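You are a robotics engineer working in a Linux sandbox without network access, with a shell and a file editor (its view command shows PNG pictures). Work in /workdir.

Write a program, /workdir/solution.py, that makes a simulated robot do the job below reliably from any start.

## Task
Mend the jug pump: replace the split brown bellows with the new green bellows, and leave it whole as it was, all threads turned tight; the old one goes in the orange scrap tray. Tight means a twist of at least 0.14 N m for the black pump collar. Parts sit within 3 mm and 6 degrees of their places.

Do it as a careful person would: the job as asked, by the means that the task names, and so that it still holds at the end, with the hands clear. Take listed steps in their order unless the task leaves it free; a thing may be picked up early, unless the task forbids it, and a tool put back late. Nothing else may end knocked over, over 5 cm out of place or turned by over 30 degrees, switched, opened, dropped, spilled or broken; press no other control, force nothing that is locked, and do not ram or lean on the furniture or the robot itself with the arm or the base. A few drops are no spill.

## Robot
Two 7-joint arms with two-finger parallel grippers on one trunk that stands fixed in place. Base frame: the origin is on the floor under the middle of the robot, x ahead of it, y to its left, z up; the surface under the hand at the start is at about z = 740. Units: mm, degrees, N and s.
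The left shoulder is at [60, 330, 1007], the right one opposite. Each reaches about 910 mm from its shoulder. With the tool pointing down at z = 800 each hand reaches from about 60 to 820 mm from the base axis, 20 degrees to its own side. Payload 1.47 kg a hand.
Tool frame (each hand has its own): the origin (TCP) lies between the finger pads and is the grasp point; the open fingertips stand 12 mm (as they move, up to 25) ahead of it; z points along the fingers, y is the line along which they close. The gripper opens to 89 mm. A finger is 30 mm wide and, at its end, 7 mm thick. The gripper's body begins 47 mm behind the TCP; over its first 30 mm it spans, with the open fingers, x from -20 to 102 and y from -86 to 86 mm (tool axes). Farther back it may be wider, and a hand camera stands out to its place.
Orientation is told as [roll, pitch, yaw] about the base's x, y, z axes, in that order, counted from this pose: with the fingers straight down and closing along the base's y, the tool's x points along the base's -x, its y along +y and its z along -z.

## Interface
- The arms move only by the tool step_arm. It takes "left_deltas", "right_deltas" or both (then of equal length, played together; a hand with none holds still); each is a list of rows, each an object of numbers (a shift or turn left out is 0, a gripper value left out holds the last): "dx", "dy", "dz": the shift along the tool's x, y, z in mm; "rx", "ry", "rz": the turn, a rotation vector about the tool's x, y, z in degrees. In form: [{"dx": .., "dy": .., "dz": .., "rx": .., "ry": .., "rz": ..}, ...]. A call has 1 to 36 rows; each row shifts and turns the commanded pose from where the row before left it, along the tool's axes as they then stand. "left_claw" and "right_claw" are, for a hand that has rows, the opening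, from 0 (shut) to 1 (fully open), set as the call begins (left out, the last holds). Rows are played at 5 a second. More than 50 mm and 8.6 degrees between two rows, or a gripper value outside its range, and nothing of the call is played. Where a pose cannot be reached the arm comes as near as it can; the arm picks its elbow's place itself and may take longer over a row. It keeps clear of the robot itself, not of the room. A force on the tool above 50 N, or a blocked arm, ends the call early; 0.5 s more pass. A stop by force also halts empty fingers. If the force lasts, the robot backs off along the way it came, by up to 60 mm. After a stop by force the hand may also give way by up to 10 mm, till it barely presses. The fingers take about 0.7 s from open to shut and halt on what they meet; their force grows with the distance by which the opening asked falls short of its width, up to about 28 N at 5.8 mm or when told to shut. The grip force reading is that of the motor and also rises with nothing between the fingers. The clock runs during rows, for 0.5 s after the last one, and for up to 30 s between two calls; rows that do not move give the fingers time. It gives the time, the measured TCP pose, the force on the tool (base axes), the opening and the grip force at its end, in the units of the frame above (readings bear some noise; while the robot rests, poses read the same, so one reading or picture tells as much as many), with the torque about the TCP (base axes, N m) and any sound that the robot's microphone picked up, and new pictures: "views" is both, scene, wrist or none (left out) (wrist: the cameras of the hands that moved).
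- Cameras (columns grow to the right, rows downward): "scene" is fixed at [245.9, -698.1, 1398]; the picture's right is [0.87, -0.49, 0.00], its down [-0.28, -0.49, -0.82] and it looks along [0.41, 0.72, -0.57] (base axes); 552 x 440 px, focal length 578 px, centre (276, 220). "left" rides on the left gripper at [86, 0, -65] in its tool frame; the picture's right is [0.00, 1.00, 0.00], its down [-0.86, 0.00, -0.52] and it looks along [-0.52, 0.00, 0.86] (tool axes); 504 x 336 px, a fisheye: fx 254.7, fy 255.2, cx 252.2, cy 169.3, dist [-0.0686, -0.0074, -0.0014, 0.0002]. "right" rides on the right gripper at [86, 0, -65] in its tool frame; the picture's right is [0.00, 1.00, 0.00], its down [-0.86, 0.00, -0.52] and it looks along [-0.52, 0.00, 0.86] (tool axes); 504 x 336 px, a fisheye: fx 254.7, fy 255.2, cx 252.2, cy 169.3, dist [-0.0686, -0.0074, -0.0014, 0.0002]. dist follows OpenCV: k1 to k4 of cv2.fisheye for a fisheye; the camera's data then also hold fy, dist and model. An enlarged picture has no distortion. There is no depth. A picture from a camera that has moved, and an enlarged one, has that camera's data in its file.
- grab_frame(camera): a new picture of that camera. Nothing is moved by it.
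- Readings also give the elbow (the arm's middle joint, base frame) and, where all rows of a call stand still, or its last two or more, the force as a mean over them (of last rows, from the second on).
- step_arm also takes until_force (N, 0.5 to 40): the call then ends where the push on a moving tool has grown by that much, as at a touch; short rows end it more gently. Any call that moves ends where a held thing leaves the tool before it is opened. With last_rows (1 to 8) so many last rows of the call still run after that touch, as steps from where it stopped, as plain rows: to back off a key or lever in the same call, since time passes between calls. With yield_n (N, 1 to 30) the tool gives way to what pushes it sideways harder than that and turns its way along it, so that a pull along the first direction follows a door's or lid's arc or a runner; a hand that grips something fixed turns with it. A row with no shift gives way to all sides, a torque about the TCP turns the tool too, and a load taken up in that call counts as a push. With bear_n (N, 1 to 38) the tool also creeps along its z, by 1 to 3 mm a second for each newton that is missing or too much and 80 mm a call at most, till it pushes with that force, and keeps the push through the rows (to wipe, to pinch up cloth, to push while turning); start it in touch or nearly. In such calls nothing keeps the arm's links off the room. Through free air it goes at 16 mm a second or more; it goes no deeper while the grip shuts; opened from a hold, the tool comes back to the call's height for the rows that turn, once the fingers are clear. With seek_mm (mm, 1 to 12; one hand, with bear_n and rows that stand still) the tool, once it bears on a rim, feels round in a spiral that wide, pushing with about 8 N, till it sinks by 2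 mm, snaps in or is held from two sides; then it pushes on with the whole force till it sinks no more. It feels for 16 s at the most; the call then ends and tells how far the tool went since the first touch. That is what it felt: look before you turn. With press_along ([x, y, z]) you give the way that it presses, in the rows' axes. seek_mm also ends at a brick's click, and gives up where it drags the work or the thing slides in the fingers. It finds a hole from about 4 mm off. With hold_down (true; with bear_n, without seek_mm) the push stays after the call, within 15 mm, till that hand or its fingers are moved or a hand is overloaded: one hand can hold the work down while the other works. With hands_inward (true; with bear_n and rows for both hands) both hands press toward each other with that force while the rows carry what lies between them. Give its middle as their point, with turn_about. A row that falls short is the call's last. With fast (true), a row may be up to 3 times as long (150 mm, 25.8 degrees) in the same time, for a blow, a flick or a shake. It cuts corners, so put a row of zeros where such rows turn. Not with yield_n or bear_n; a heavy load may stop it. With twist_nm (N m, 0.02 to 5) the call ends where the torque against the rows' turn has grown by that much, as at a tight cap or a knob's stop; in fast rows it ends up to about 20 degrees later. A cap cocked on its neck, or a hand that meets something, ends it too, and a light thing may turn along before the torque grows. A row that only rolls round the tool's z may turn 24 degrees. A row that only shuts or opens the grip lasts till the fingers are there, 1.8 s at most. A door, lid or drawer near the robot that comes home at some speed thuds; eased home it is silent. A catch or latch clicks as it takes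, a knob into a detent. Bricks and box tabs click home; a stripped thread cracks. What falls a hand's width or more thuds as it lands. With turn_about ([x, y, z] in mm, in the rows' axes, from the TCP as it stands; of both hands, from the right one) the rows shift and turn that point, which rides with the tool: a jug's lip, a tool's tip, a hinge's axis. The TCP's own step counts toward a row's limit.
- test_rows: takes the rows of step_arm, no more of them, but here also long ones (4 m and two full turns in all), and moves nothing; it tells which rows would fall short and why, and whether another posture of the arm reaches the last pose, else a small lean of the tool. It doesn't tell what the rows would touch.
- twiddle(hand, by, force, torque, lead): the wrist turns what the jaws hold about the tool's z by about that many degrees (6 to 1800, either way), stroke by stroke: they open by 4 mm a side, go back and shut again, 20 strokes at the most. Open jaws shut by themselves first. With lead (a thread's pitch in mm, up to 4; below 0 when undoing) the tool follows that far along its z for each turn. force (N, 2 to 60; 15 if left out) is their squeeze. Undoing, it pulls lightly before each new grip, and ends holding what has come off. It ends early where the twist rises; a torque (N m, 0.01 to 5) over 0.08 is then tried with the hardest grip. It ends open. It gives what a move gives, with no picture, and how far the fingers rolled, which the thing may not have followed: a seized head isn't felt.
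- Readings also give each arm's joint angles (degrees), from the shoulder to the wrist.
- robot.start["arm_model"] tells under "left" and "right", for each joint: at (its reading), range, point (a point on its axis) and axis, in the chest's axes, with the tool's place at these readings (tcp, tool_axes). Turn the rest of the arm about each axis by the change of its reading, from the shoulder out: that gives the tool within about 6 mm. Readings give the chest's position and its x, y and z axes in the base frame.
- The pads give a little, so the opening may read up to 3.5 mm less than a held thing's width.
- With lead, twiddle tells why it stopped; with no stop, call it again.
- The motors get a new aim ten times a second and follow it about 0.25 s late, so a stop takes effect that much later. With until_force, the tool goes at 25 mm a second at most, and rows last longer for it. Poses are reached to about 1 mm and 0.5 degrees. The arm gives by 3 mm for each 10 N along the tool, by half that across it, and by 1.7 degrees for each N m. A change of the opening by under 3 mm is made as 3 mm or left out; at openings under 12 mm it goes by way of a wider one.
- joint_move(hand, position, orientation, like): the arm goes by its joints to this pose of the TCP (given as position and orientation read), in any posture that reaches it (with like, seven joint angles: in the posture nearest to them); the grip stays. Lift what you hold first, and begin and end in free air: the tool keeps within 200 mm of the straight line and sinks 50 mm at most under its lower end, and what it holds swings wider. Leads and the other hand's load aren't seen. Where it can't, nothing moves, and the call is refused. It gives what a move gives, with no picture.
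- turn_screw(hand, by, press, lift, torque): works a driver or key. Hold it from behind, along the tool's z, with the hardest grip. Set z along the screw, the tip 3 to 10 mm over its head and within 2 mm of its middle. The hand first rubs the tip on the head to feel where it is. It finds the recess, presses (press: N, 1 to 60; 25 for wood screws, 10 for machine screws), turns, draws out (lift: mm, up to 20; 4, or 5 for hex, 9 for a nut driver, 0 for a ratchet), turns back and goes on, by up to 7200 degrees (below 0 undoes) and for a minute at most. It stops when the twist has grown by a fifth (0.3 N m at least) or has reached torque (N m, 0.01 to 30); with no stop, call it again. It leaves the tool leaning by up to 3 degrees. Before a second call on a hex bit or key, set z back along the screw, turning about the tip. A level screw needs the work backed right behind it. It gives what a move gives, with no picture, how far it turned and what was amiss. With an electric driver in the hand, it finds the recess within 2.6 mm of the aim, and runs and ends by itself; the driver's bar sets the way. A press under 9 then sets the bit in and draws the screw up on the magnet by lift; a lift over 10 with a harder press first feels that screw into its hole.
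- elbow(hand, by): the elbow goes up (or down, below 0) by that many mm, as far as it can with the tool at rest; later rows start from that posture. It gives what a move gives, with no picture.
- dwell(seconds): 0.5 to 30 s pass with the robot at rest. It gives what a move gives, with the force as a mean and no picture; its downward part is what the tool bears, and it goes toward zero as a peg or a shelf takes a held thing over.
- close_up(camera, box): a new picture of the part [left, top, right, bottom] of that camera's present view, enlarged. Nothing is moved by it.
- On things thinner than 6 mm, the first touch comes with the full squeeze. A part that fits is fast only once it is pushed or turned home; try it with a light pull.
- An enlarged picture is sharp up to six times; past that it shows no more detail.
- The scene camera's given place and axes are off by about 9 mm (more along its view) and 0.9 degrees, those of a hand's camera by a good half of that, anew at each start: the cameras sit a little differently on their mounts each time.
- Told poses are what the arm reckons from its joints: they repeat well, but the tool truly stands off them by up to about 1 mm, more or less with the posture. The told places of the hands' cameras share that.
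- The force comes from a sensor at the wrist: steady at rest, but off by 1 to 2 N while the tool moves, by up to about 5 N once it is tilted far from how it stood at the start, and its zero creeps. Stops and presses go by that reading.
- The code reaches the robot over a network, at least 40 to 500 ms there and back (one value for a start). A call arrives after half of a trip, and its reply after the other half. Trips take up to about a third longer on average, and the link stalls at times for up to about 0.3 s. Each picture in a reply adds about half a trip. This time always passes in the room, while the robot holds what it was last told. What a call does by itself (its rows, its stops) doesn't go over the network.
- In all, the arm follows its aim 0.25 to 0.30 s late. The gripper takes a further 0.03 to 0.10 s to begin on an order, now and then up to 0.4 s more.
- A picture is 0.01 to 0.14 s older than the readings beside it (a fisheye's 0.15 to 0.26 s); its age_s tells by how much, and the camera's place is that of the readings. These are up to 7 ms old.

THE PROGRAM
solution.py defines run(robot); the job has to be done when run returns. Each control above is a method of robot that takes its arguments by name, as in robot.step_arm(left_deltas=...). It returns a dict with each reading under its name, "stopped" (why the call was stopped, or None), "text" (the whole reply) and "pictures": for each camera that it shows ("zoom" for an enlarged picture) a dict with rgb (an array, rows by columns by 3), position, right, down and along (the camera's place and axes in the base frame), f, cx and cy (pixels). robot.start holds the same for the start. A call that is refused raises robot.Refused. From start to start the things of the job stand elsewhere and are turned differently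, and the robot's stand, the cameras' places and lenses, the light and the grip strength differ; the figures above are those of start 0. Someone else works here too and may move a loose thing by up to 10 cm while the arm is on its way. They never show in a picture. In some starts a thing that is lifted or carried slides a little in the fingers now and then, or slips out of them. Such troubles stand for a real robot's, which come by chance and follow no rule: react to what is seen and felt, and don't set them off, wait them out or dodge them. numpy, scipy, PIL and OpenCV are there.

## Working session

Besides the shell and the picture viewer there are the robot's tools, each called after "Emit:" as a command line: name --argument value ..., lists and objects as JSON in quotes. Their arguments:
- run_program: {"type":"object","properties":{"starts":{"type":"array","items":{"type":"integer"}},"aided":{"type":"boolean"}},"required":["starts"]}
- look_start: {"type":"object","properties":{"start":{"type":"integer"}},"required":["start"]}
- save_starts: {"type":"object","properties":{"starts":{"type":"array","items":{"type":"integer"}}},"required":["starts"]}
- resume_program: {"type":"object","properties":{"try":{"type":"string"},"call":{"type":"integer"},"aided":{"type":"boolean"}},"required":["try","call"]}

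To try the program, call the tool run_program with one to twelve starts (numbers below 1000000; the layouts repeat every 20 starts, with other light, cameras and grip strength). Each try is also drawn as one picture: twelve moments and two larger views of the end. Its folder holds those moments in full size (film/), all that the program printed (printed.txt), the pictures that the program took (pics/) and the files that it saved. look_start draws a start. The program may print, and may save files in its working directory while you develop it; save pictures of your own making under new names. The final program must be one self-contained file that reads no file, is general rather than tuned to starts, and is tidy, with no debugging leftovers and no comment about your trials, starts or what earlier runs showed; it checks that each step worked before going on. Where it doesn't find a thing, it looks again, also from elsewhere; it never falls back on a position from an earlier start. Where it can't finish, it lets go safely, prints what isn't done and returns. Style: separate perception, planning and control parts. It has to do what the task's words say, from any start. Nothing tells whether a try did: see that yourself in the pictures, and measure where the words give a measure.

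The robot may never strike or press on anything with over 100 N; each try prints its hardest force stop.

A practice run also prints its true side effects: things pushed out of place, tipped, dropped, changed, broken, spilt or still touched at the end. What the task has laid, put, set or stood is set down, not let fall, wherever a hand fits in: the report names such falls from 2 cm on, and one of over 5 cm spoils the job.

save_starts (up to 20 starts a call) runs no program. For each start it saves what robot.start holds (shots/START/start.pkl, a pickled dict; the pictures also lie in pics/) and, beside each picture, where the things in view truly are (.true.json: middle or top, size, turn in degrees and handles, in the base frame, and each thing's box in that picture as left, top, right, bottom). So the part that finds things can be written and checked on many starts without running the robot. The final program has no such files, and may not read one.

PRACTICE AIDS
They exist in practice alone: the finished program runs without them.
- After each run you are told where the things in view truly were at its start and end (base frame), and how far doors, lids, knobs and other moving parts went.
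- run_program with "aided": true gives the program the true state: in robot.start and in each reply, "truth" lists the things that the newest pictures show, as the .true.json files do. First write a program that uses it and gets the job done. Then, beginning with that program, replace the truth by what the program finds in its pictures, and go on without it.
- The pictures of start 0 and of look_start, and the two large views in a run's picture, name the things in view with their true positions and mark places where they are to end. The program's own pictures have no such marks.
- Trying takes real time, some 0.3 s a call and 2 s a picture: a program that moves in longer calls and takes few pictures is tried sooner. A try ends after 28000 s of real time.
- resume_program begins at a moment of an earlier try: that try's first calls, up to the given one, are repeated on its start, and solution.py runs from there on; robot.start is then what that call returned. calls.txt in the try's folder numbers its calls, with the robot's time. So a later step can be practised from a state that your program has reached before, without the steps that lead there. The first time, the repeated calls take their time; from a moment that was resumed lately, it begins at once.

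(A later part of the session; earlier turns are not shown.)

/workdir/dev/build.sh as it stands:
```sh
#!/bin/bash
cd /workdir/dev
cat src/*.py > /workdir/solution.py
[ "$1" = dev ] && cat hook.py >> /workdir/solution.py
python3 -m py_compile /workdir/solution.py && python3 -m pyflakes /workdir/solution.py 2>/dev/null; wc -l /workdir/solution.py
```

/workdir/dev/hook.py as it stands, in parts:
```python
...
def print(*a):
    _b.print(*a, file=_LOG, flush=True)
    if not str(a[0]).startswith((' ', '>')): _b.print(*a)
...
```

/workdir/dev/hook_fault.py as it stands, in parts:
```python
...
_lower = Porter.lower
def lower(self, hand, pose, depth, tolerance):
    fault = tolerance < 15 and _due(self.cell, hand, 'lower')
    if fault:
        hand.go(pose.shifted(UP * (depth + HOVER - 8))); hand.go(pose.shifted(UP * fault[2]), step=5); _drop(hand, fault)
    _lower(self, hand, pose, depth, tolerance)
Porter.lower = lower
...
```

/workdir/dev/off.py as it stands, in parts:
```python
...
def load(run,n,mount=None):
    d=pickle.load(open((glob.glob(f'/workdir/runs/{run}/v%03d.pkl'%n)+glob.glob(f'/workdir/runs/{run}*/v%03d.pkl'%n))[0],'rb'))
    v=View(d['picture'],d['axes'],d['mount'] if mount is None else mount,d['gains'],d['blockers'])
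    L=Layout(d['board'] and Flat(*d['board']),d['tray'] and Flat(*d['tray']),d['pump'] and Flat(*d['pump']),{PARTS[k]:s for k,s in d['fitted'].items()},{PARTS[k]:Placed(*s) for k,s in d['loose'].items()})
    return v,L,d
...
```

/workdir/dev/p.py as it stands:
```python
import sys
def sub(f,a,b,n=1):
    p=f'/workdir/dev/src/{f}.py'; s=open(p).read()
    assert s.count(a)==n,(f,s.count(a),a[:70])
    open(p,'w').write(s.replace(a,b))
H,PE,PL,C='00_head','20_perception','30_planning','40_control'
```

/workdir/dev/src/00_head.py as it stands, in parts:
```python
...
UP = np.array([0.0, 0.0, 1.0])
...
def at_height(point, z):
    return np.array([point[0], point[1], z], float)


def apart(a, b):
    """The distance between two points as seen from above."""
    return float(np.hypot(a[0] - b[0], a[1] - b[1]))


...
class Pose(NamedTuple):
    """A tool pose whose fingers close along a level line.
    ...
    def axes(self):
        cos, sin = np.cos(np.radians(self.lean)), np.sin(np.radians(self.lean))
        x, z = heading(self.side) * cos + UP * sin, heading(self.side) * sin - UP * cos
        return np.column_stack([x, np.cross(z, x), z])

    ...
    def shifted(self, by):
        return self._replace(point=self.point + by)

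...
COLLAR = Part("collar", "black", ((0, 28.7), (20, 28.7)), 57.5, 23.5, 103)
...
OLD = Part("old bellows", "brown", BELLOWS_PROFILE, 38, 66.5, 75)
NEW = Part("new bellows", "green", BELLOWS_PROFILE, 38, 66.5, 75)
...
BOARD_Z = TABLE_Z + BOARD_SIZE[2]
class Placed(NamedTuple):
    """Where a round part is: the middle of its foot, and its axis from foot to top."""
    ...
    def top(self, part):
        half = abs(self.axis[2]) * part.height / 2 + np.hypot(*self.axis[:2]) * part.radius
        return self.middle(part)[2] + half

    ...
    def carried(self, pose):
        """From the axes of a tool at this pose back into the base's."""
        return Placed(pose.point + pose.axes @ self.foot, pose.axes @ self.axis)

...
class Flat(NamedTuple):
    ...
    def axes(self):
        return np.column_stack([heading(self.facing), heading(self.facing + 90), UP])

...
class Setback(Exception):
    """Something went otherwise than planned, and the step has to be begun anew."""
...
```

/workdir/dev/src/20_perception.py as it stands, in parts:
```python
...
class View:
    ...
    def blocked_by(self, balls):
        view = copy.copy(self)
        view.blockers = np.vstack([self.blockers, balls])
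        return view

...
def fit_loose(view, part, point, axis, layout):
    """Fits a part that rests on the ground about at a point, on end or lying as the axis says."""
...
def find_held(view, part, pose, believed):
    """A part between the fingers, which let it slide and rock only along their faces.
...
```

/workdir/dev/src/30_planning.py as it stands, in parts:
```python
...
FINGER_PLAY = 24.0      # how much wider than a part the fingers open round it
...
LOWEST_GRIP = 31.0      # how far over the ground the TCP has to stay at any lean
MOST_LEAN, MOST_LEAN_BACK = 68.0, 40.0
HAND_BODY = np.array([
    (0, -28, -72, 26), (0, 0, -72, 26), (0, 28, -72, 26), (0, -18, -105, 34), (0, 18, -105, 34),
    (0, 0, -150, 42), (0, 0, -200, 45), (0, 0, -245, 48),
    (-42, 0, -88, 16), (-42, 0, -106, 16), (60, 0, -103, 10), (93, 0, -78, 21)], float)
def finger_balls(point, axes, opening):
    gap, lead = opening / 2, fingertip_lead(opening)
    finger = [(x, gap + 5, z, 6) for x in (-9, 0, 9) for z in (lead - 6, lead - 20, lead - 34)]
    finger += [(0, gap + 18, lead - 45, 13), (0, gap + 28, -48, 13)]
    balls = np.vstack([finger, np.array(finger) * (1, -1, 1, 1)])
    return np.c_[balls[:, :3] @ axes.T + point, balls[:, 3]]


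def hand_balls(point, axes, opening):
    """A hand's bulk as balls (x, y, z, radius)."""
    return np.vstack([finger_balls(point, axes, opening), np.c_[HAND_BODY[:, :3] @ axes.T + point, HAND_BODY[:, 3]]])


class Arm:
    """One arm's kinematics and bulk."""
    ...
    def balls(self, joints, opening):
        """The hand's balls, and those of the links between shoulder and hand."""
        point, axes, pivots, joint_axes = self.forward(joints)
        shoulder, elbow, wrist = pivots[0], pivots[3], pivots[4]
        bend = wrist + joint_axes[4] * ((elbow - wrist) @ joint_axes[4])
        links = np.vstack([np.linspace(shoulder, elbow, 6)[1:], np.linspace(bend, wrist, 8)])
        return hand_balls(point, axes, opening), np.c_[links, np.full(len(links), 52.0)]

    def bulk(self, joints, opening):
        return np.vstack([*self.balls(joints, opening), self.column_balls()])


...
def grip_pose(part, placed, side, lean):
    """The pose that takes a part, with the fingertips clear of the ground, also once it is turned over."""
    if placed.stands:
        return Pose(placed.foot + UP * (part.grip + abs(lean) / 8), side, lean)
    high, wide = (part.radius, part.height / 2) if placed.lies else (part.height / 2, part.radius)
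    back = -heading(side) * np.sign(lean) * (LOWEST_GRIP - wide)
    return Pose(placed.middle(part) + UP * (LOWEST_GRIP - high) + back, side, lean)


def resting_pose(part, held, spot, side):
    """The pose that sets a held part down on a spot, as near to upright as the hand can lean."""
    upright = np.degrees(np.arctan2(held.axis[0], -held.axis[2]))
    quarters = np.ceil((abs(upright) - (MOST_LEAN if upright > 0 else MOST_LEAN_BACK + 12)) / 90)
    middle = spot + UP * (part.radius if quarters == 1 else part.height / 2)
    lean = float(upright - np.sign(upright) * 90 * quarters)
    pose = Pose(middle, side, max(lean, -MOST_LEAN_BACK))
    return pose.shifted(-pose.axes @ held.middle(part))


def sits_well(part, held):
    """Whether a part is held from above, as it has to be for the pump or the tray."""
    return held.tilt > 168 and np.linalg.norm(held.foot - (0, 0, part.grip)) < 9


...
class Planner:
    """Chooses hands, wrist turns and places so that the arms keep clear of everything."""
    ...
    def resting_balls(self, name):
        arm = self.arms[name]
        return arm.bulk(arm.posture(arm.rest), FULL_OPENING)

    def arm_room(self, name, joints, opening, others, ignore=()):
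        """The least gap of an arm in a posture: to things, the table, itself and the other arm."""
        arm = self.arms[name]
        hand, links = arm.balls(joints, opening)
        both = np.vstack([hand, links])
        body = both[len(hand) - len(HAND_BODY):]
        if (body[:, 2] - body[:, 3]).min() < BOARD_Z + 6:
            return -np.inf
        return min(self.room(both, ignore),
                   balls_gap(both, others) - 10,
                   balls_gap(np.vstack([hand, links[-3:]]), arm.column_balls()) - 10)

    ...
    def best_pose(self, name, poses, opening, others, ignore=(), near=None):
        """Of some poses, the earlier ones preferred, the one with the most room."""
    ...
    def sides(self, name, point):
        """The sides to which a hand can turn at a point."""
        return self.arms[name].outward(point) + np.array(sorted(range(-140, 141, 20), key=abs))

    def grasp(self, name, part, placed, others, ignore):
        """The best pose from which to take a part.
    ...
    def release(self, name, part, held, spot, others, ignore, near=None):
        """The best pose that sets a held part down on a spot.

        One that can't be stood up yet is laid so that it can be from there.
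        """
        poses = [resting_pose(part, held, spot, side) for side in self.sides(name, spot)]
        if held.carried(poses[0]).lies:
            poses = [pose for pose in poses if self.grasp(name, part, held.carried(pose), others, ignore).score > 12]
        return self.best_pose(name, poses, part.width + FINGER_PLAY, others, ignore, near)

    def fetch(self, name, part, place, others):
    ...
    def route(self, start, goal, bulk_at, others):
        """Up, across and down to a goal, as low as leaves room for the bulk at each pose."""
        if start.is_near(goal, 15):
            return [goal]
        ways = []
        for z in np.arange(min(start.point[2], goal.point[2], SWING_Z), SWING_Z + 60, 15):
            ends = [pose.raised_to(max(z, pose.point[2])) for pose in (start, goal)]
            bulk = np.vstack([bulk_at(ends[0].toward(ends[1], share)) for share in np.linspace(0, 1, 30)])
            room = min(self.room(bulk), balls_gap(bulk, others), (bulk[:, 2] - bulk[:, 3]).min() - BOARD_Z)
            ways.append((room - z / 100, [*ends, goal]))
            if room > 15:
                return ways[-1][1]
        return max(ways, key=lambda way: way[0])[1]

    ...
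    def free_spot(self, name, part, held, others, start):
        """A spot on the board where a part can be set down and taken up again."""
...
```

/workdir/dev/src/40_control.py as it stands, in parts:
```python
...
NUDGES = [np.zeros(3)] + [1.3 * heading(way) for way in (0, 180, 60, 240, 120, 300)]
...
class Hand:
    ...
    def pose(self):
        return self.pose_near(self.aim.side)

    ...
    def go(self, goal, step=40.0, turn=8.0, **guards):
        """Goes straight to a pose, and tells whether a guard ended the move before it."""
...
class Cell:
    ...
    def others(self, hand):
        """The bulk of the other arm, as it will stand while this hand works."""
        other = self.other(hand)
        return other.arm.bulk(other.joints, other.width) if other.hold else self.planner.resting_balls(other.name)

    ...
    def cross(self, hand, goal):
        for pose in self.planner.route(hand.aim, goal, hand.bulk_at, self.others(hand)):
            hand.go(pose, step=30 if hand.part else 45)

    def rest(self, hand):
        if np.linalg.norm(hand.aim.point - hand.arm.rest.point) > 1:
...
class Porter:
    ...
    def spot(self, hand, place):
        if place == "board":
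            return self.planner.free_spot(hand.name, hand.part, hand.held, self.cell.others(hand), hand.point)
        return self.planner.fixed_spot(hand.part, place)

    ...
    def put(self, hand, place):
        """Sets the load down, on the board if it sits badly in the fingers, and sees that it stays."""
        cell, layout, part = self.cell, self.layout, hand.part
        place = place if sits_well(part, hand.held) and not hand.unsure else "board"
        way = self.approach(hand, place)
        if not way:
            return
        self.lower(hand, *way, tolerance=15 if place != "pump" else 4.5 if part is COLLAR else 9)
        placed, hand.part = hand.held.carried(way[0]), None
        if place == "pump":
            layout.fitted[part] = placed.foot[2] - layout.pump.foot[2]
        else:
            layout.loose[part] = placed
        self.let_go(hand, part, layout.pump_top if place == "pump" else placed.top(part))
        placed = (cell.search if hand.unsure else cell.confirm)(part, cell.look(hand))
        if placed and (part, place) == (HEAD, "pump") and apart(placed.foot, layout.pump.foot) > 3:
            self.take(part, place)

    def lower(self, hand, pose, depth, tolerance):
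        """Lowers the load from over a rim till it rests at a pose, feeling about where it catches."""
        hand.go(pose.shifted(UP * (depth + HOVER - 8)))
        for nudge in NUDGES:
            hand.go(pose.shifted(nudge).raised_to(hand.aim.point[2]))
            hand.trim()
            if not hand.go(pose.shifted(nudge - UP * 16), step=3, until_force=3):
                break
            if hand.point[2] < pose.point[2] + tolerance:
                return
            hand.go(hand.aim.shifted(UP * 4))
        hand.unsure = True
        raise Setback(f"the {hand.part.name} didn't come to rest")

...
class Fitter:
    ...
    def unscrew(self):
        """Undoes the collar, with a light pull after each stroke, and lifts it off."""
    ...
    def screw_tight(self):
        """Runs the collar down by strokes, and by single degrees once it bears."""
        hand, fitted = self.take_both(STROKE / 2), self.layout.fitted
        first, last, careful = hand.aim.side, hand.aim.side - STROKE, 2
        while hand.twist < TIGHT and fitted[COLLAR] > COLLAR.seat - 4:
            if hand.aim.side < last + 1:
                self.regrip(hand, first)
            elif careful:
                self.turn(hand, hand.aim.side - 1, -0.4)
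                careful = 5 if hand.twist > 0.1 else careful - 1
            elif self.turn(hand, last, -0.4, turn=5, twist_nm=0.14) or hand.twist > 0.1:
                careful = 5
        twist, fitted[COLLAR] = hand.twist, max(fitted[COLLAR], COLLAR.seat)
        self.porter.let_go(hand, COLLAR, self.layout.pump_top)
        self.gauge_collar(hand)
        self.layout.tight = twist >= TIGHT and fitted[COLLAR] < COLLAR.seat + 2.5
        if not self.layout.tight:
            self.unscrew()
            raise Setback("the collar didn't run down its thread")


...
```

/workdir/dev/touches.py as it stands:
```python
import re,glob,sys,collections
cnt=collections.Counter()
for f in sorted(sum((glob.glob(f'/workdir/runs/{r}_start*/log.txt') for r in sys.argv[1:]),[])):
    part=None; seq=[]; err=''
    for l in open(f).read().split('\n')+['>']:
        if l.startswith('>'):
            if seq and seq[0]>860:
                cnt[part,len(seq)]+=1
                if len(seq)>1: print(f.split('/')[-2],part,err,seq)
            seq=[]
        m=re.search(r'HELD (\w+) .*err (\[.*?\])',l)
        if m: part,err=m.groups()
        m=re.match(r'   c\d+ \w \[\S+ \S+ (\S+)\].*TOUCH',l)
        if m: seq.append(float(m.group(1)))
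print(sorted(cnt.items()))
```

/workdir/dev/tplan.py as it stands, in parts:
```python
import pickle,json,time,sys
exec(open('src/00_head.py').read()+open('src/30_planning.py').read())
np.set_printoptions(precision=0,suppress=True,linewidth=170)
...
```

```bash
cd /workdir/dev && cat > ed3.py <<'E'
from p import *
sub(C,'''        for pose in self.planner.route(hand.aim, goal, hand.bulk_at, self.others(hand)):
            hand.go(pose, step=30 if hand.part else 45)
''','''        for pose in self.planner.route(hand.aim, goal, hand.bulk_at, self.others(hand)):
            sinking = pose.point[2] < hand.aim.point[2] - 1
            hand.go(pose, step=18 if sinking else 30 if hand.part else 45)
''')
sub(C,'''        self.lower(hand, *way, tolerance=15 if place != "pump" else 4.5 if part is COLLAR else 9)
''','''        self.lower(hand, *way, place)
''')
sub(C,'''    def lower(self, hand, pose, depth, tolerance):
        """Lowers the load from over a rim till it rests at a pose, feeling about where it catches."""
''','''    def lower(self, hand, pose, depth, place):
        """Lowers the load from over a rim till it rests at a pose, feeling about where it catches.

        A collar that has got as far as the pump's neck is left there, as its thread may hold.
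        """
        threads = (hand.part, place) == (COLLAR, "pump")
        tolerance = 4.5 if threads else 9 if place == "pump" else 15
''')
sub(C,'''            if hand.point[2] < pose.point[2] + tolerance:
''','''            if hand.point[2] - pose.point[2] < (18 if threads and nudge is NUDGES[-1] else tolerance):
''')
sub(C,'''            self.unscrew()
            raise Setback(''','''            self.unscrew()
            hand.unsure = True
            raise Setback(''')
sub(PL,'''        return Pose(placed.foot + UP * (part.grip + abs(lean) / 8), side, lean)
''','''        z = max(placed.foot[2] + part.grip, BOARD_Z + COLLAR.grip - 1)
        return Pose(at_height(placed.foot, z + abs(lean) / 8), side, lean)
''')
sub(PL,'''        One that can't be stood up yet is laid so that it can be from there.
        """
        poses = [resting_pose(part, held, spot, side) for side in self.sides(name, spot)]
        if held.carried(poses[0]).lies:
            poses = [pose for pose in poses if self.grasp(name, part, held.carried(pose), others, ignore).score > 12]
        return self.best_pose(name, poses, part.width + FINGER_PLAY, others, ignore, near)
''','''        One that can't be stood up yet is laid, if it may be, so that it can be from there.
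        """
        poses = [resting_pose(part, held, spot, side) for side in self.sides(name, spot)]
        choice = self.best_pose(name, poses, part.width + FINGER_PLAY, others, ignore, near)
        if not (choice.pose and held.carried(choice.pose).lies):
            return choice
        poses = [pose for pose in poses if self.grasp(name, part, held.carried(pose), others, ignore).score > 12]
        handy = self.best_pose(name, poses, part.width + FINGER_PLAY, others, ignore, near)
        return handy if handy.pose else choice._replace(score=choice.score - 50)
''')
E
python3 ed3.py; sed -i 's/def lower(self, hand, pose, depth, tolerance):/def lower(self, hand, pose, depth, place):/; s/fault = tolerance < 15 and/fault = place == "pump" and/; s/_lower(self, hand, pose, depth, tolerance)/_lower(self, hand, pose, depth, place)/' hook_fault.py
cat > t6.py <<'E'
exec(open('off.py').read())
st=pickle.load(open('/workdir/shots/10/start.pkl','rb'))
arms={n:Arm(st,n) for n in ('left','right')}
v,L,d=load('022_start10',35); P=Planner(arms,L); pose=Pose(*d['pose']); held=find_held(v,COLLAR,pose,Placed(*d['held'])); print(held)
oth=P.resting_balls('left'); t=time.time()
sp=P.free_spot('right',COLLAR,held,oth,pose.point); print(sp,P.release('right',COLLAR,held,sp,oth,('board',)),time.time()-t)
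E
python3 t6.py
```

```text
Placed(foot=array([-14.4,  -0. ,   9.1]), axis=array([ 0.9,  0. , -0.4]))Traceback (most recent call last):
  File "/workdir/dev/t6.py", line 6, in <module>
    sp=P.free_spot('right',COLLAR,held,oth,pose.point); print(sp,P.release('right',COLLAR,held,sp,oth,('board',)),time.time()-t)
  File "<string>", line 1088, in free_spot
Setback: there is no room to set the collar down
```

```bash
cd /workdir/dev && cat >> t6.py <<'E'
E
sed -i '$d' t6.py; cat >> t6.py <<'E'
r=resting_pose(COLLAR,held,np.array([560,-170,748.]),-84); print(r, np.degrees(np.arctan2(held.axis[0], -held.axis[2])))
b=hand_balls(r.point,r.axes,81); print((b[:,2]-b[:,3]))
E
python3 t6.py
```

```text
Placed(foot=array([-14.4,  -0. ,   9.1]), axis=array([ 0.9,  0. , -0.4]))
Pose(point=array([ 559.7, -167.2,  764.8]), side=-84, lean=67.13622034165714) 67.13622034165714
[747.  752.4 757.9 755.3 760.7 766.1 763.6 769.  774.4 763.4 770.4 747.  752.4 757.9 755.3 760.7 766.1 763.6 769.  774.4 763.4 770.4 766.8 766.8 766.8 771.6 771.6 781.1
 797.5 812.  744.3 751.3 850.1 859.8]
```

```bash
cd /workdir/dev && cat > ed4.py <<'E'
from p import *
import re
s=open('src/30_planning.py').read()
a=s.index('def resting_pose('); b=s.index('def sits_well(')
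s=s[:a]+'''def resting_pose(part, held, spot, side):
    """The pose that sets a held part down on a spot: upright if the hand can lean so, else lying, else as it is."""
    upright = float(np.degrees(np.arctan2(held.axis[0], -held.axis[2])))
    for lean in (upright, upright - np.sign(upright) * 90, 0.0):
        pose = Pose(spot, side, max(lean, -MOST_LEAN_BACK))
        placed = held.carried(pose)
        middle = placed.middle(part)
        pose = pose.shifted(spot - middle + UP * (placed.top(part) - middle[2]))
        if pose.lean - 12 < lean < MOST_LEAN and lowest(body_balls(pose.point, pose.axes)) > spot[2] + BODY_GAP:
            break
    return pose


'''+s[b:]
open('src/30_planning.py','w').write(s)
sub(PL,'''def hand_balls(point, axes, opening):
    """A hand's bulk as balls (x, y, z, radius)."""
    return np.vstack([finger_balls(point, axes, opening), np.c_[HAND_BODY[:, :3] @ axes.T + point, HAND_BODY[:, 3]]])
''','''def body_balls(point, axes):
    return np.c_[HAND_BODY[:, :3] @ axes.T + point, HAND_BODY[:, 3]]


def hand_balls(point, axes, opening):
    """A hand's bulk as balls (x, y, z, radius)."""
    return np.vstack([finger_balls(point, axes, opening), body_balls(point, axes)])


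def lowest(balls):
    return float((balls[:, 2] - balls[:, 3]).min())
''')
sub(PL,'''        body = both[len(hand) - len(HAND_BODY):]
        if (body[:, 2] - body[:, 3]).min() < BOARD_Z + 6:
''','''        if lowest(both[len(hand) - len(HAND_BODY):]) < BOARD_Z + BODY_GAP - 0.5:
''')
sub(PL,'(bulk[:, 2] - bulk[:, 3]).min() - BOARD_Z)','lowest(bulk) - BOARD_Z)')
sub(PL,'''MOST_LEAN, MOST_LEAN_BACK''','''BODY_GAP = 6.0          # and how far over it the rest of the hand
MOST_LEAN, MOST_LEAN_BACK''')
E
python3 ed4.py; cat >> t6.py <<'E'
sp=P.free_spot('right',COLLAR,held,oth,pose.point); print(sp,P.release('right',COLLAR,held,sp,oth,('board',)),time.time()-t)
E
python3 t6.py; (timeout 500 python3 tchain.py 1 40 > c1.txt &) ; timeout 500 python3 tchain.py 2 40 > c2.txt; sleep 15; cat c1.txt c2.txt
```

```text
Placed(foot=array([-14.4,  -0. ,   9.1]), axis=array([ 0.9,  0. , -0.4]))
Pose(point=array([ 560.7, -176.8,  779.5]), side=-84, lean=np.float64(-22.863779658342864)) 67.13622034165714
[768.6 781.5 794.4 765.1 778.  790.9 761.6 774.5 787.4 794.1 810.7 768.6 781.5 794.4 765.1 778.  790.9 761.6 774.5 787.4 794.1 810.7 819.8 819.8 819.8 842.3 842.3 875.7
 918.8 957.3 860.9 877.5 841.1 794.2]
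[ 572.  -178.2  748. ] Choice(score=np.float64(30.0), pose=Pose(point=array([ 575. , -184.3,  779.5]), side=np.float64(-63.494522375903806), lean=np.float64(-22.863779658342864))) 0.2934842109680176
11 new bellows nograsp dpump 167 [384. -76.] room 7 []
9 head nograsp dpump 80 [ 341. -229.] room 12 []
12 head nograsp dpump 65 [321. 186.] room 6 []
17 collar nograsp dpump 86 [455. 146.] room 16 []
14 old bellows nograsp dpump 69 [424. 191.] room 19 []
14 old bellows nograsp dpump 69 [397. 192.] room 21 []
8 collar nograsp dpump 125 [465.  39.] room 25 []
[(('col', 'nograsp'), 2), (('col', 'ok2'), 5), (('hea', 'nograsp'), 2), (('hea', 'ok1'), 2), (('hea', 'ok2'), 14), (('new', 'nograsp'), 1), (('new', 'ok1'), 1), (('new', 'ok2'), 6), (('old', 'nograsp'), 2), (('old', 'ok1'), 3), (('old', 'ok2'), 2)]
[[ 58.  68.]
 [ 75.  85.]
 [ 92. 167.]
 [ 99. 253.]]
7 collar nograsp dpump 75 [393.  87.] room 8 []
0 head nograsp dpump 57 [559. -12.] room 5 []
2 old bellows nograsp dpump 86 [482.  26.] room 3 []
11 collar ok2 dpump 115 [409. 203.] room 58 [('r', 42, 0, 203, 0, [-6.0, 4.0]), ('r', 23, 50, 181, -40, [92.0, 102.0])]
7 head nograsp dpump 149 [502. -16.] room 17 []
10 collar ok2 dpump 109 [434.  41.] room 46 [('r', 156, 0, 96, 0, [22.0, 32.0]), ('l', 96, 50, 95, -40, [99.0, 356.0])]
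15 new bellows nograsp dpump 110 [392. 132.] room 1 []
[(('col', 'nograsp'), 1), (('col', 'ok1'), 2), (('col', 'ok2'), 8), (('hea', 'nograsp'), 2), (('hea', 'ok1'), 3), (('hea', 'ok2'), 12), (('new', 'nograsp'), 1), (('new', 'ok1'), 2), (('old', 'nograsp'), 1), (('old', 'ok1'), 2), (('old', 'ok2'), 6)]
[[ -6.   4.]
 [ 69.  88.]
 [ 87. 144.]
 [ 99. 216.]]
```

```bash
cd /workdir/dev && ./build.sh dev && cp -r src src_023
```

```text
1958 /workdir/solution.py
```

Emit:
run_program --starts '[40,41,42,43,44,45,46,47,48,49,50,51]' --aided true

```text
start 40: the program ran to its end; ended at 732 s after 344 calls; force stops 0; side effects: none; picture: runs/023_start40/film.png
truly, at the start (base frame, mm): white pump body middle [612.0, -68.0, 805.0], turned -97.0 degrees; new green bellows middle [556.0, 45.0, 780.0], turned -101.0 degrees; blue pump head middle [583.0, -64.0, 883.0], turned -97.0 degrees; black pump collar middle [583.0, -64.0, 861.0], turned -97.0 degrees; orange scrap tray top [616.0, -210.0, 752.0], turned -34.0 degrees; teal drying board middle [548.0, -137.0, 744.0], turned -89.0 degrees; orange scrap tray middle [616.0, -210.0, 763.0], turned -34.0 degrees
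truly, at the end (base frame, mm): white pump body middle [613.0, -69.0, 805.0], turned -98.0 degrees; blue pump head middle [583.0, -65.0, 883.0], turned -119.0 degrees; black pump collar middle [584.0, -65.0, 861.0], turned -8.0 degrees; split brown bellows middle [616.0, -213.0, 784.0], turned -132.0 degrees; orange scrap tray top [616.0, -211.0, 752.0], turned -34.0 degrees; orange scrap tray middle [616.0, -211.0, 763.0], turned -34.0 degrees; teal drying board middle [549.0, -137.0, 744.0], turned -89.0 degrees
The pump is mended, and the old bellows is in the tray.

start 41: the program ran to its end; ended at 572 s after 334 calls; force stops 0; side effects: none; picture: runs/023_start41/film.png
truly, at the start (base frame, mm): white pump body middle [394.0, 43.0, 805.0], turned -101.0 degrees; new green bellows middle [533.0, 187.0, 780.0], turned 48.0 degrees; blue pump head middle [366.0, 48.0, 883.0], turned -101.0 degrees; black pump collar middle [366.0, 48.0, 861.0], turned -101.0 degrees; orange scrap tray top [488.0, -106.0, 752.0], turned -87.0 degrees; orange scrap tray middle [488.0, -106.0, 763.0], turned -87.0 degrees; teal drying board middle [449.0, 42.0, 744.0], turned -87.0 degrees; jug pump leaflet middle [717.0, -34.0, 873.0], turned -90.0 degrees
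truly, at the end (base frame, mm): white pump body middle [394.0, 46.0, 805.0], turned -100.0 degrees; blue pump head middle [365.0, 51.0, 883.0], turned 21.0 degrees; black pump collar middle [365.0, 51.0, 861.0], turned -16.0 degrees; split brown bellows middle [486.0, -105.0, 784.0], turned -124.0 degrees; orange scrap tray top [487.0, -106.0, 752.0], turned -87.0 degrees; orange scrap tray middle [487.0, -106.0, 763.0], turned -87.0 degrees
The pump is mended, and the old bellows is in the tray.

start 42: the program ran to its end; ended at 559 s after 330 calls; force stops 0; side effects: none; picture: runs/023_start42/film.png
truly, at the start (base frame, mm): white pump body middle [438.0, -16.0, 805.0], turned -88.0 degrees; new green bellows middle [475.0, 137.0, 780.0], turned -8.0 degrees; blue pump head middle [409.0, -18.0, 883.0], turned -88.0 degrees; black pump collar middle [409.0, -18.0, 861.0], turned -88.0 degrees; orange scrap tray top [420.0, -214.0, 752.0], turned -93.0 degrees; orange scrap tray middle [420.0, -214.0, 763.0], turned -93.0 degrees; teal drying board middle [399.0, -62.0, 744.0], turned -93.0 degrees
truly, at the end (base frame, mm): white pump body middle [435.0, -17.0, 805.0], turned -88.0 degrees; blue pump head middle [406.0, -17.0, 883.0], turned -82.0 degrees; black pump collar middle [406.0, -17.0, 861.0], turned -104.0 degrees; split brown bellows middle [420.0, -216.0, 784.0], turned -71.0 degrees; orange scrap tray top [421.0, -214.0, 752.0], turned -93.0 degrees; orange scrap tray middle [421.0, -214.0, 763.0], turned -93.0 degrees
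The pump is mended, and the old bellows is in the tray.

start 43: the program ran to its end; ended at 599 s after 338 calls; force stops 0; side effects: none; picture: runs/023_start43/film.png
truly, at the start (base frame, mm): white pump body middle [428.0, -24.0, 805.0], turned -56.0 degrees; new green bellows middle [444.0, 116.0, 780.0], turned -38.0 degrees; blue pump head middle [404.0, -40.0, 883.0], turned -56.0 degrees; black pump collar middle [404.0, -40.0, 861.0], turned -56.0 degrees; orange scrap tray top [494.0, -165.0, 752.0], turned -95.0 degrees; orange scrap tray middle [494.0, -165.0, 763.0], turned -95.0 degrees; teal drying board middle [476.0, -13.0, 744.0], turned -95.0 degrees
truly, at the end (base frame, mm): white pump body middle [428.0, -27.0, 805.0], turned -57.0 degrees; blue pump head middle [404.0, -42.0, 883.0], turned -57.0 degrees; black pump collar middle [404.0, -43.0, 861.0], turned 110.0 degrees; split brown bellows middle [494.0, -165.0, 784.0], turned -36.0 degrees; orange scrap tray top [494.0, -165.0, 752.0], turned -95.0 degrees; orange scrap tray middle [494.0, -165.0, 763.0], turned -95.0 degrees
The pump is mended, and the old bellows is in the tray.

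start 44: the program ran to its end; ended at 626 s after 372 calls; force stops 0; side effects: none; picture: runs/023_start44/film.png
truly, at the start (base frame, mm): white pump body middle [497.0, 52.0, 805.0], turned -125.0 degrees; new green bellows middle [518.0, 280.0, 759.0], turned 3.0 degrees; blue pump head middle [473.0, 68.0, 883.0], turned -125.0 degrees; black pump collar middle [473.0, 68.0, 861.0], turned -125.0 degrees; orange scrap tray top [535.0, -130.0, 752.0], turned -86.0 degrees; orange scrap tray middle [535.0, -130.0, 763.0], turned -86.0 degrees; teal drying board middle [496.0, 18.0, 744.0], turned -86.0 degrees
truly, at the end (base frame, mm): white pump body middle [498.0, 54.0, 805.0], turned -124.0 degrees; blue pump head middle [473.0, 70.0, 883.0], turned -165.0 degrees; black pump collar middle [474.0, 70.0, 861.0], turned -106.0 degrees; split brown bellows middle [533.0, -131.0, 784.0], turned -156.0 degrees; orange scrap tray top [535.0, -130.0, 752.0], turned -86.0 degrees; orange scrap tray middle [535.0, -130.0, 763.0], turned -86.0 degrees
The pump is mended, and the old bellows is in the tray.

start 45: the program ran to its end; ended at 568 s after 336 calls; force stops 0; side effects: none; picture: runs/023_start45/film.png
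truly, at the start (base frame, mm): white pump body middle [381.0, -38.0, 805.0], turned -111.0 degrees; new green bellows middle [488.0, 41.0, 780.0], turned -13.0 degrees; blue pump head middle [354.0, -28.0, 883.0], turned -111.0 degrees; black pump collar middle [354.0, -28.0, 861.0], turned -111.0 degrees; orange scrap tray top [432.0, -240.0, 752.0], turned -84.0 degrees; teal drying board middle [387.0, -94.0, 744.0], turned -84.0 degrees; orange scrap tray middle [432.0, -240.0, 763.0], turned -84.0 degrees; jug pump leaflet middle [697.0, -123.0, 873.0], turned -100.0 degrees
truly, at the end (base frame, mm): white pump body middle [379.0, -40.0, 805.0], turned -113.0 degrees; blue pump head middle [352.0, -29.0, 883.0], turned -120.0 degrees; black pump collar middle [352.0, -29.0, 861.0], turned -96.0 degrees; split brown bellows middle [433.0, -241.0, 784.0], turned -85.0 degrees; orange scrap tray top [432.0, -240.0, 752.0], turned -84.0 degrees; orange scrap tray middle [432.0, -240.0, 763.0], turned -84.0 degrees; teal drying board middle [388.0, -94.0, 744.0], turned -84.0 degrees
The pump is mended, and the old bellows is in the tray.

start 46: the program ran to its end; ended at 574 s after 345 calls; force stops 0; side effects: none; picture: runs/023_start46/film.png
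truly, at the start (base frame, mm): white pump body middle [409.0, 63.0, 805.0], turned -65.0 degrees; new green bellows middle [520.0, -21.0, 780.0], turned 64.0 degrees; blue pump head middle [382.0, 50.0, 883.0], turned -65.0 degrees; black pump collar middle [382.0, 50.0, 861.0], turned -65.0 degrees; orange scrap tray top [486.0, -142.0, 752.0], turned -91.0 degrees; orange scrap tray middle [486.0, -142.0, 763.0], turned -91.0 degrees; teal drying board middle [458.0, 8.0, 744.0], turned -91.0 degrees
truly, at the end (base frame, mm): white pump body middle [411.0, 60.0, 805.0], turned -66.0 degrees; blue pump head middle [384.0, 49.0, 883.0], turned -85.0 degrees; black pump collar middle [384.0, 49.0, 861.0], turned 13.0 degrees; split brown bellows middle [482.0, -142.0, 784.0], turned -92.0 degrees; orange scrap tray top [486.0, -142.0, 752.0], turned -91.0 degrees; orange scrap tray middle [486.0, -142.0, 763.0], turned -91.0 degrees
The pump is mended, and the old bellows is in the tray.

start 47: the program ran to its end; ended at 602 s after 335 calls; force stops 0; side effects: none; picture: runs/023_start47/film.png
truly, at the start (base frame, mm): white pump body middle [382.0, 35.0, 805.0], turned -62.0 degrees; new green bellows middle [421.0, 198.0, 780.0], turned 164.0 degrees; blue pump head middle [357.0, 21.0, 883.0], turned -62.0 degrees; black pump collar middle [357.0, 21.0, 861.0], turned -62.0 degrees; orange scrap tray top [480.0, -107.0, 752.0], turned -87.0 degrees; orange scrap tray middle [480.0, -107.0, 763.0], turned -87.0 degrees; teal drying board middle [441.0, 41.0, 744.0], turned -87.0 degrees
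truly, at the end (base frame, mm): white pump body middle [381.0, 36.0, 805.0], turned -61.0 degrees; blue pump head middle [355.0, 23.0, 883.0], turned -39.0 degrees; black pump collar middle [355.0, 23.0, 861.0], turned -32.0 degrees; split brown bellows middle [478.0, -105.0, 784.0], turned -81.0 degrees; orange scrap tray top [480.0, -107.0, 752.0], turned -87.0 degrees; orange scrap tray middle [480.0, -107.0, 763.0], turned -87.0 degrees
The pump is mended, and the old bellows is in the tray.

start 48: the program ran to its end; ended at 562 s after 348 calls; force stops 0; side effects: none; picture: runs/023_start48/film.png
truly, at the start (base frame, mm): white pump body middle [445.0, -63.0, 805.0], turned -59.0 degrees; new green bellows middle [440.0, 104.0, 780.0], turned 147.0 degrees; blue pump head middle [420.0, -78.0, 883.0], turned -59.0 degrees; black pump collar middle [420.0, -78.0, 861.0], turned -59.0 degrees; orange scrap tray top [477.0, -225.0, 752.0], turned -86.0 degrees; orange scrap tray middle [477.0, -225.0, 763.0], turned -86.0 degrees; teal drying board middle [436.0, -77.0, 744.0], turned -86.0 degrees
truly, at the end (base frame, mm): white pump body middle [444.0, -63.0, 805.0], turned -59.0 degrees; blue pump head middle [419.0, -77.0, 883.0], turned -62.0 degrees; black pump collar middle [419.0, -77.0, 861.0], turned 49.0 degrees; split brown bellows middle [478.0, -227.0, 784.0], turned -20.0 degrees; orange scrap tray top [477.0, -225.0, 752.0], turned -86.0 degrees; orange scrap tray middle [477.0, -225.0, 763.0], turned -86.0 degrees
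The pump is mended, and the old bellows is in the tray.

start 49: the program ran to its end; ended at 618 s after 335 calls; force stops 0; side effects: none; picture: runs/023_start49/film.png
truly, at the start (base frame, mm): white pump body middle [360.0, -143.0, 805.0], turned -76.0 degrees; new green bellows middle [421.0, 43.0, 780.0], turned 52.0 degrees; blue pump head middle [332.0, -150.0, 883.0], turned -76.0 degrees; black pump collar middle [332.0, -150.0, 861.0], turned -76.0 degrees; orange scrap tray top [443.0, -285.0, 752.0], turned -88.0 degrees; orange scrap tray middle [443.0, -285.0, 763.0], turned -88.0 degrees; teal drying board middle [407.0, -136.0, 744.0], turned -88.0 degrees
truly, at the end (base frame, mm): white pump body middle [360.0, -145.0, 805.0], turned -76.0 degrees; blue pump head middle [331.0, -152.0, 883.0], turned -56.0 degrees; black pump collar middle [332.0, -152.0, 861.0], turned -30.0 degrees; split brown bellows middle [442.0, -287.0, 784.0], turned -42.0 degrees; orange scrap tray top [443.0, -285.0, 752.0], turned -88.0 degrees; orange scrap tray middle [443.0, -285.0, 763.0], turned -88.0 degrees; teal drying board middle [407.0, -136.0, 744.0], turned -88.0 degrees
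The pump is mended, and the old bellows is in the tray.

start 50: the program ran to its end; ended at 606 s after 362 calls; force stops 0; side effects: none; picture: runs/023_start50/film.png
truly, at the start (base frame, mm): white pump body middle [572.0, 60.0, 805.0], turned -88.0 degrees; new green bellows middle [585.0, 159.0, 780.0], turned -77.0 degrees; blue pump head middle [542.0, 59.0, 883.0], turned -88.0 degrees; black pump collar middle [542.0, 59.0, 861.0], turned -88.0 degrees; orange scrap tray top [508.0, -74.0, 752.0], turned -84.0 degrees; orange scrap tray middle [508.0, -74.0, 763.0], turned -84.0 degrees; teal drying board middle [498.0, -5.0, 744.0], turned -90.0 degrees
truly, at the end (base frame, mm): white pump body middle [570.0, 61.0, 805.0], turned -87.0 degrees; blue pump head middle [540.0, 59.0, 883.0], turned -51.0 degrees; black pump collar middle [541.0, 59.0, 861.0], turned -9.0 degrees; split brown bellows middle [508.0, -74.0, 784.0], turned -120.0 degrees; orange scrap tray top [509.0, -74.0, 752.0], turned -84.0 degrees
The pump is mended, and the old bellows is in the tray.

start 51: the program ran to its end; ended at 606 s after 340 calls; force stops 0; side effects: none; picture: runs/023_start51/film.png
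truly, at the start (base frame, mm): white pump body middle [438.0, 106.0, 805.0], turned -50.0 degrees; new green bellows middle [535.0, 294.0, 780.0], turned -133.0 degrees; blue pump head middle [415.0, 88.0, 883.0], turned -50.0 degrees; black pump collar middle [415.0, 88.0, 861.0], turned -50.0 degrees; orange scrap tray top [468.0, -43.0, 752.0], turned -87.0 degrees; orange scrap tray middle [468.0, -43.0, 763.0], turned -87.0 degrees; teal drying board middle [429.0, 105.0, 744.0], turned -87.0 degrees; jug pump leaflet middle [718.0, 8.0, 873.0], turned -95.0 degrees
truly, at the end (base frame, mm): white pump body middle [438.0, 107.0, 805.0], turned -50.0 degrees; blue pump head middle [416.0, 88.0, 883.0], turned 170.0 degrees; black pump collar middle [415.0, 89.0, 861.0], turned 37.0 degrees; split brown bellows middle [466.0, -44.0, 784.0], turned -77.0 degrees; orange scrap tray top [468.0, -43.0, 752.0], turned -87.0 degrees; teal drying board middle [429.0, 105.0, 744.0], turned -87.0 degrees
The pump is mended, and the old bellows is in the tray.
```

```bash
cd /workdir/dev && diff -r src src_023 && echo same; cat build.sh; cat jumps.py | head -30; python3 jumps.py 023; python3 touches.py 023; grep -c "search" ../runs/023_start*/log.txt
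```

```text
same
#!/bin/bash
cd /workdir/dev
cat src/*.py > /workdir/solution.py
[ "$1" = dev ] && cat hook.py >> /workdir/solution.py
python3 -m py_compile /workdir/solution.py && python3 -m pyflakes /workdir/solution.py 2>/dev/null; wc -l /workdir/solution.py
# usage: jumps.py run  -> moves of loose things between views, and slides of held ones
exec(open('/workdir/dev/off.py').read())
import os,re
K={'black pump collar':'collar','blue pump head':'head','new green bellows':'new bellows','split brown bellows':'old bellows'}
for dr in sorted(glob.glob(f'/workdir/runs/{sys.argv[1]}_start*'),key=lambda s:int(s.split('start')[-1])):
    last={}; carried=set(); out=[]
    for f in sorted(glob.glob(dr+'/v*.pkl')):
        d=pickle.load(open(f,'rb')); n=int(f[-7:-4])
        if d['part']: carried.add(d['part'])
        for k,t in d['truth'].items():
            c=np.array(t['centre'],float); nm=K.get(k,k)
            if nm==d['part']:
                pose=Pose(*d['pose']); part=PARTS[nm]; loc=(c-pose.point)@pose.axes
                if abs(pose.lean)<6 and (abs(loc[2]-(part.grip-part.height/2))>2.5 or abs(loc[0])>3 or t['tilt']>3): out.append(f'v{n} {nm} in hand {loc} tilt {t["tilt"]}')
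                last.pop(k,None); continue
            if k in last and np.linalg.norm(c-last[k][1])>9: out.append(f'v{last[k][0]}-{n} {nm} {last[k][1]}->{c} tilt {t["tilt"]}')
            last[k]=(n,c)
    print(os.path.basename(dr),'; '.join(out))
023_start40 
023_start41 
023_start42 
023_start43 
023_start44 v25-26 new bellows [465. 208. 780.]->[431. 117. 780.] tilt 0
023_start45 v14 collar in hand [0.6 0.2 7.4] tilt 0; v23 new bellows in hand [-0.3 -0.2 39.3] tilt 0; v24 new bellows in hand [ 0.3 -0.2 39.4] tilt 0
023_start46 
023_start47 
023_start48 v26 head in hand [1.6 1.1 8.5] tilt 0
023_start49 
023_start50 
023_start51 
023_start48 col [0.8 0.9 0.2] [886.6, 886.6, 881.4]
023_start50 col [-0.8 -0.0 -0.4] [886.0, 888.4, 886.7, 885.9, 880.9]
[(('col', 1), 10), (('col', 3), 1), (('col', 5), 1), (('hea', 1), 12), (('new', 1), 12)]
../runs/023_start40/log.txt:3
../runs/023_start41/log.txt:2
../runs/023_start42/log.txt:2
../runs/023_start43/log.txt:2
../runs/023_start44/log.txt:3
../runs/023_start45/log.txt:2
../runs/023_start46/log.txt:2
../runs/023_start47/log.txt:2
../runs/023_start48/log.txt:2
../runs/023_start49/log.txt:2
../runs/023_start50/log.txt:2
../runs/023_start51/log.txt:2
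```

```bash
cd /workdir/dev && cat > t7.py <<'E'
exec(open('off.py').read())
K={NEW:'new green bellows',OLD:'split brown bellows'}
S=[]
for f in sorted(glob.glob('/workdir/runs/02[0-3]_start*/v*.pkl')+glob.glob('/workdir/runs/018_start4/v*.pkl')):
    run,n=f.split('/')[-2],int(f[-7:-4])
    if n<11: continue
    v,L,d=load(run,n)
    for part in (NEW,OLD):
        t=d['truth'].get(K[part])
        if not t or d['part']==part.name or part not in L.loose or t['centre'][2]>790: continue
        c=np.array(t['centre'],float); dist=np.linalg.norm(v.position-c)
        if dist>215 or apart(L.loose[part].middle(part),c)>15: continue
        vb=v.blocked_by(L.balls(part))
        if 60<t['tilt']<120:
            ax=L.loose[part].axis
            a,b=(fit_loose(vb,part,c,s*ax,L).support for s in (1,-1))
            e=v.position-c
            print(run,n,part.name,'lying %.2f %.2f'%(a,b),'dist %.0f along %.0f'%(dist,e@ax),'lean %.0f'%d['pose'][2])
        elif part is NEW and apart(d['pose'][0],c)<10:
            S.append([fit_loose(vb,part,c,s*UP,L).support for s in (1,-1)]+[t['tilt']])
print(np.round(np.array(S)*100).T)
E
timeout 550 python3 t7.py
```

```text
018_start4 14 new bellows lying 0.84 0.78 dist 143 along -61 lean -0
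018_start4 15 new bellows lying 0.88 0.79 dist 167 along -60 lean -0
018_start4 23 new bellows lying 0.81 0.72 dist 179 along -14 lean 50
020_start21 26 new bellows lying 0.62 0.77 dist 166 along -1 lean 0
020_start21 27 new bellows lying 0.85 0.66 dist 126 along 16 lean -0
020_start21 30 new bellows lying 0.77 0.58 dist 167 along -6 lean -0
020_start21 31 new bellows lying 0.87 0.68 dist 131 along -5 lean -0
020_start21 32 new bellows lying 0.96 0.92 dist 121 along -81 lean -0
020_start21 33 new bellows lying 0.97 0.89 dist 157 along -79 lean 0
020_start21 34 new bellows lying 0.86 0.63 dist 167 along -6 lean 0
020_start21 35 new bellows lying 0.85 0.68 dist 166 along -20 lean 50
021_start11 26 new bellows lying 0.85 0.65 dist 170 along -14 lean -0
021_start11 27 new bellows lying 0.79 0.82 dist 132 along -7 lean -0
021_start11 28 new bellows lying 0.84 0.81 dist 124 along 2 lean 0
021_start11 29 new bellows lying 0.83 0.77 dist 149 along -1 lean 0
021_start11 30 new bellows lying 0.87 0.69 dist 171 along -0 lean 0
021_start11 31 new bellows lying 0.84 0.86 dist 191 along -60 lean -0
021_start11 32 new bellows lying 1.00 1.00 dist 201 along -134 lean 0
021_start11 34 new bellows lying 0.83 0.64 dist 171 along -1 lean 0
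021_start11 35 new bellows lying 0.79 0.65 dist 183 along -8 lean 50
021_start4 14 new bellows lying 0.83 0.73 dist 143 along -57 lean -0
021_start4 15 new bellows lying 0.87 0.79 dist 167 along -56 lean -0
021_start4 25 new bellows lying 0.80 0.68 dist 170 along -3 lean 0
021_start4 26 new bellows lying 0.88 0.64 dist 181 along -11 lean 50
022_start11 25 new bellows lying 0.70 0.81 dist 169 along 21 lean -0
022_start11 26 new bellows lying 0.86 0.69 dist 169 along 3 lean -0
022_start11 27 new bellows lying 0.90 0.90 dist 159 along 84 lean 0
022_start11 29 new bellows lying 0.96 0.96 dist 163 along 89 lean -4
022_start11 31 new bellows lying 0.80 0.73 dist 174 along 3 lean 50
022_start4 14 new bellows lying 0.75 0.84 dist 166 along -76 lean -0
022_start4 15 new bellows lying 0.87 0.85 dist 187 along -101 lean -0
022_start4 22 new bellows lying 0.80 0.75 dist 168 along -0 lean -0
022_start4 23 new bellows lying 0.83 0.64 dist 179 along -14 lean 50
023_start44 14 new bellows lying 0.86 0.78 dist 166 along -68 lean -0
023_start44 15 new bellows lying 0.89 0.86 dist 187 along -73 lean -0
023_start44 22 new bellows lying 0.86 0.65 dist 172 along -0 lean 0
023_start44 23 new bellows lying 0.89 0.67 dist 182 along -12 lean 50
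[[92. 96. 88. 99. 99. 83. 89. 87. 87. 85. 93. 88. 93. 94. 91. 84. 77. 88. 79. 96. 97. 93. 79. 95. 87. 84. 94. 93. 89. 86. 91. 94. 86. 94. 74. 95. 90. 85. 88. 90. 91.
  87. 91. 92. 87. 90. 99. 95. 95. 91.]
 [95. 97. 90. 98. 99. 93. 91. 93. 91. 90. 95. 90. 93. 96. 96. 87. 90. 93. 82. 96. 99. 94. 84. 93. 90. 91. 96. 96. 92. 88. 94. 96. 90. 96. 81. 94. 95. 87. 90. 97. 98.
  87. 98. 94. 95. 93. 97. 98. 95. 96.]
 [ 0.  0.  0.  0.  0.  0.  0.  0.  0.  0.  0.  0.  0.  0.  0.  0.  0.  0.  0.  0.  0.  0.  0.  0.  0.  0.  0.  0.  0.  0.  0.  0.  0.  0.  0.  0.  0.  0.  0.  0.  0.
   0.  0.  0.  0.  0.  0.  0.  0.  0.]]
```

```bash
cd /workdir/dev; ls; cat build.sh; wc -l src/*; diff -r src src_023 && echo same
```

```text
build.sh
c1.txt
c2.txt
e1.py
e10.py
e2.py
e3.py
e4.py
e5.py
e6.py
e7.py
e8.py
e9.py
ed1.py
ed2.py
ed3.py
ed4.py
first_full.py
hook.py
hook_fault.py
jumps.py
kin.py
lipset.pkl
mk.sh
mk2.sh
mkf.sh
mont.py
off.py
p.py
pr.sh
src
src_017
src_018
src_020
src_021
src_023
t1.py
t2.py
t3.py
t4.py
t5.py
t6.py
t7.py
tchain.py
tcol.py
theld.py
tloose.py
touches.py
tper.py
tplan.py
xlib.py
#!/bin/bash
cd /workdir/dev
cat src/*.py > /workdir/solution.py
[ "$1" = dev ] && cat hook.py >> /workdir/solution.py
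python3 -m py_compile /workdir/solution.py && python3 -m pyflakes /workdir/solution.py 2>/dev/null; wc -l /workdir/solution.py
  255 src/00_head.py
  438 src/20_perception.py
  470 src/30_planning.py
  699 src/40_control.py
 1862 total
same
```

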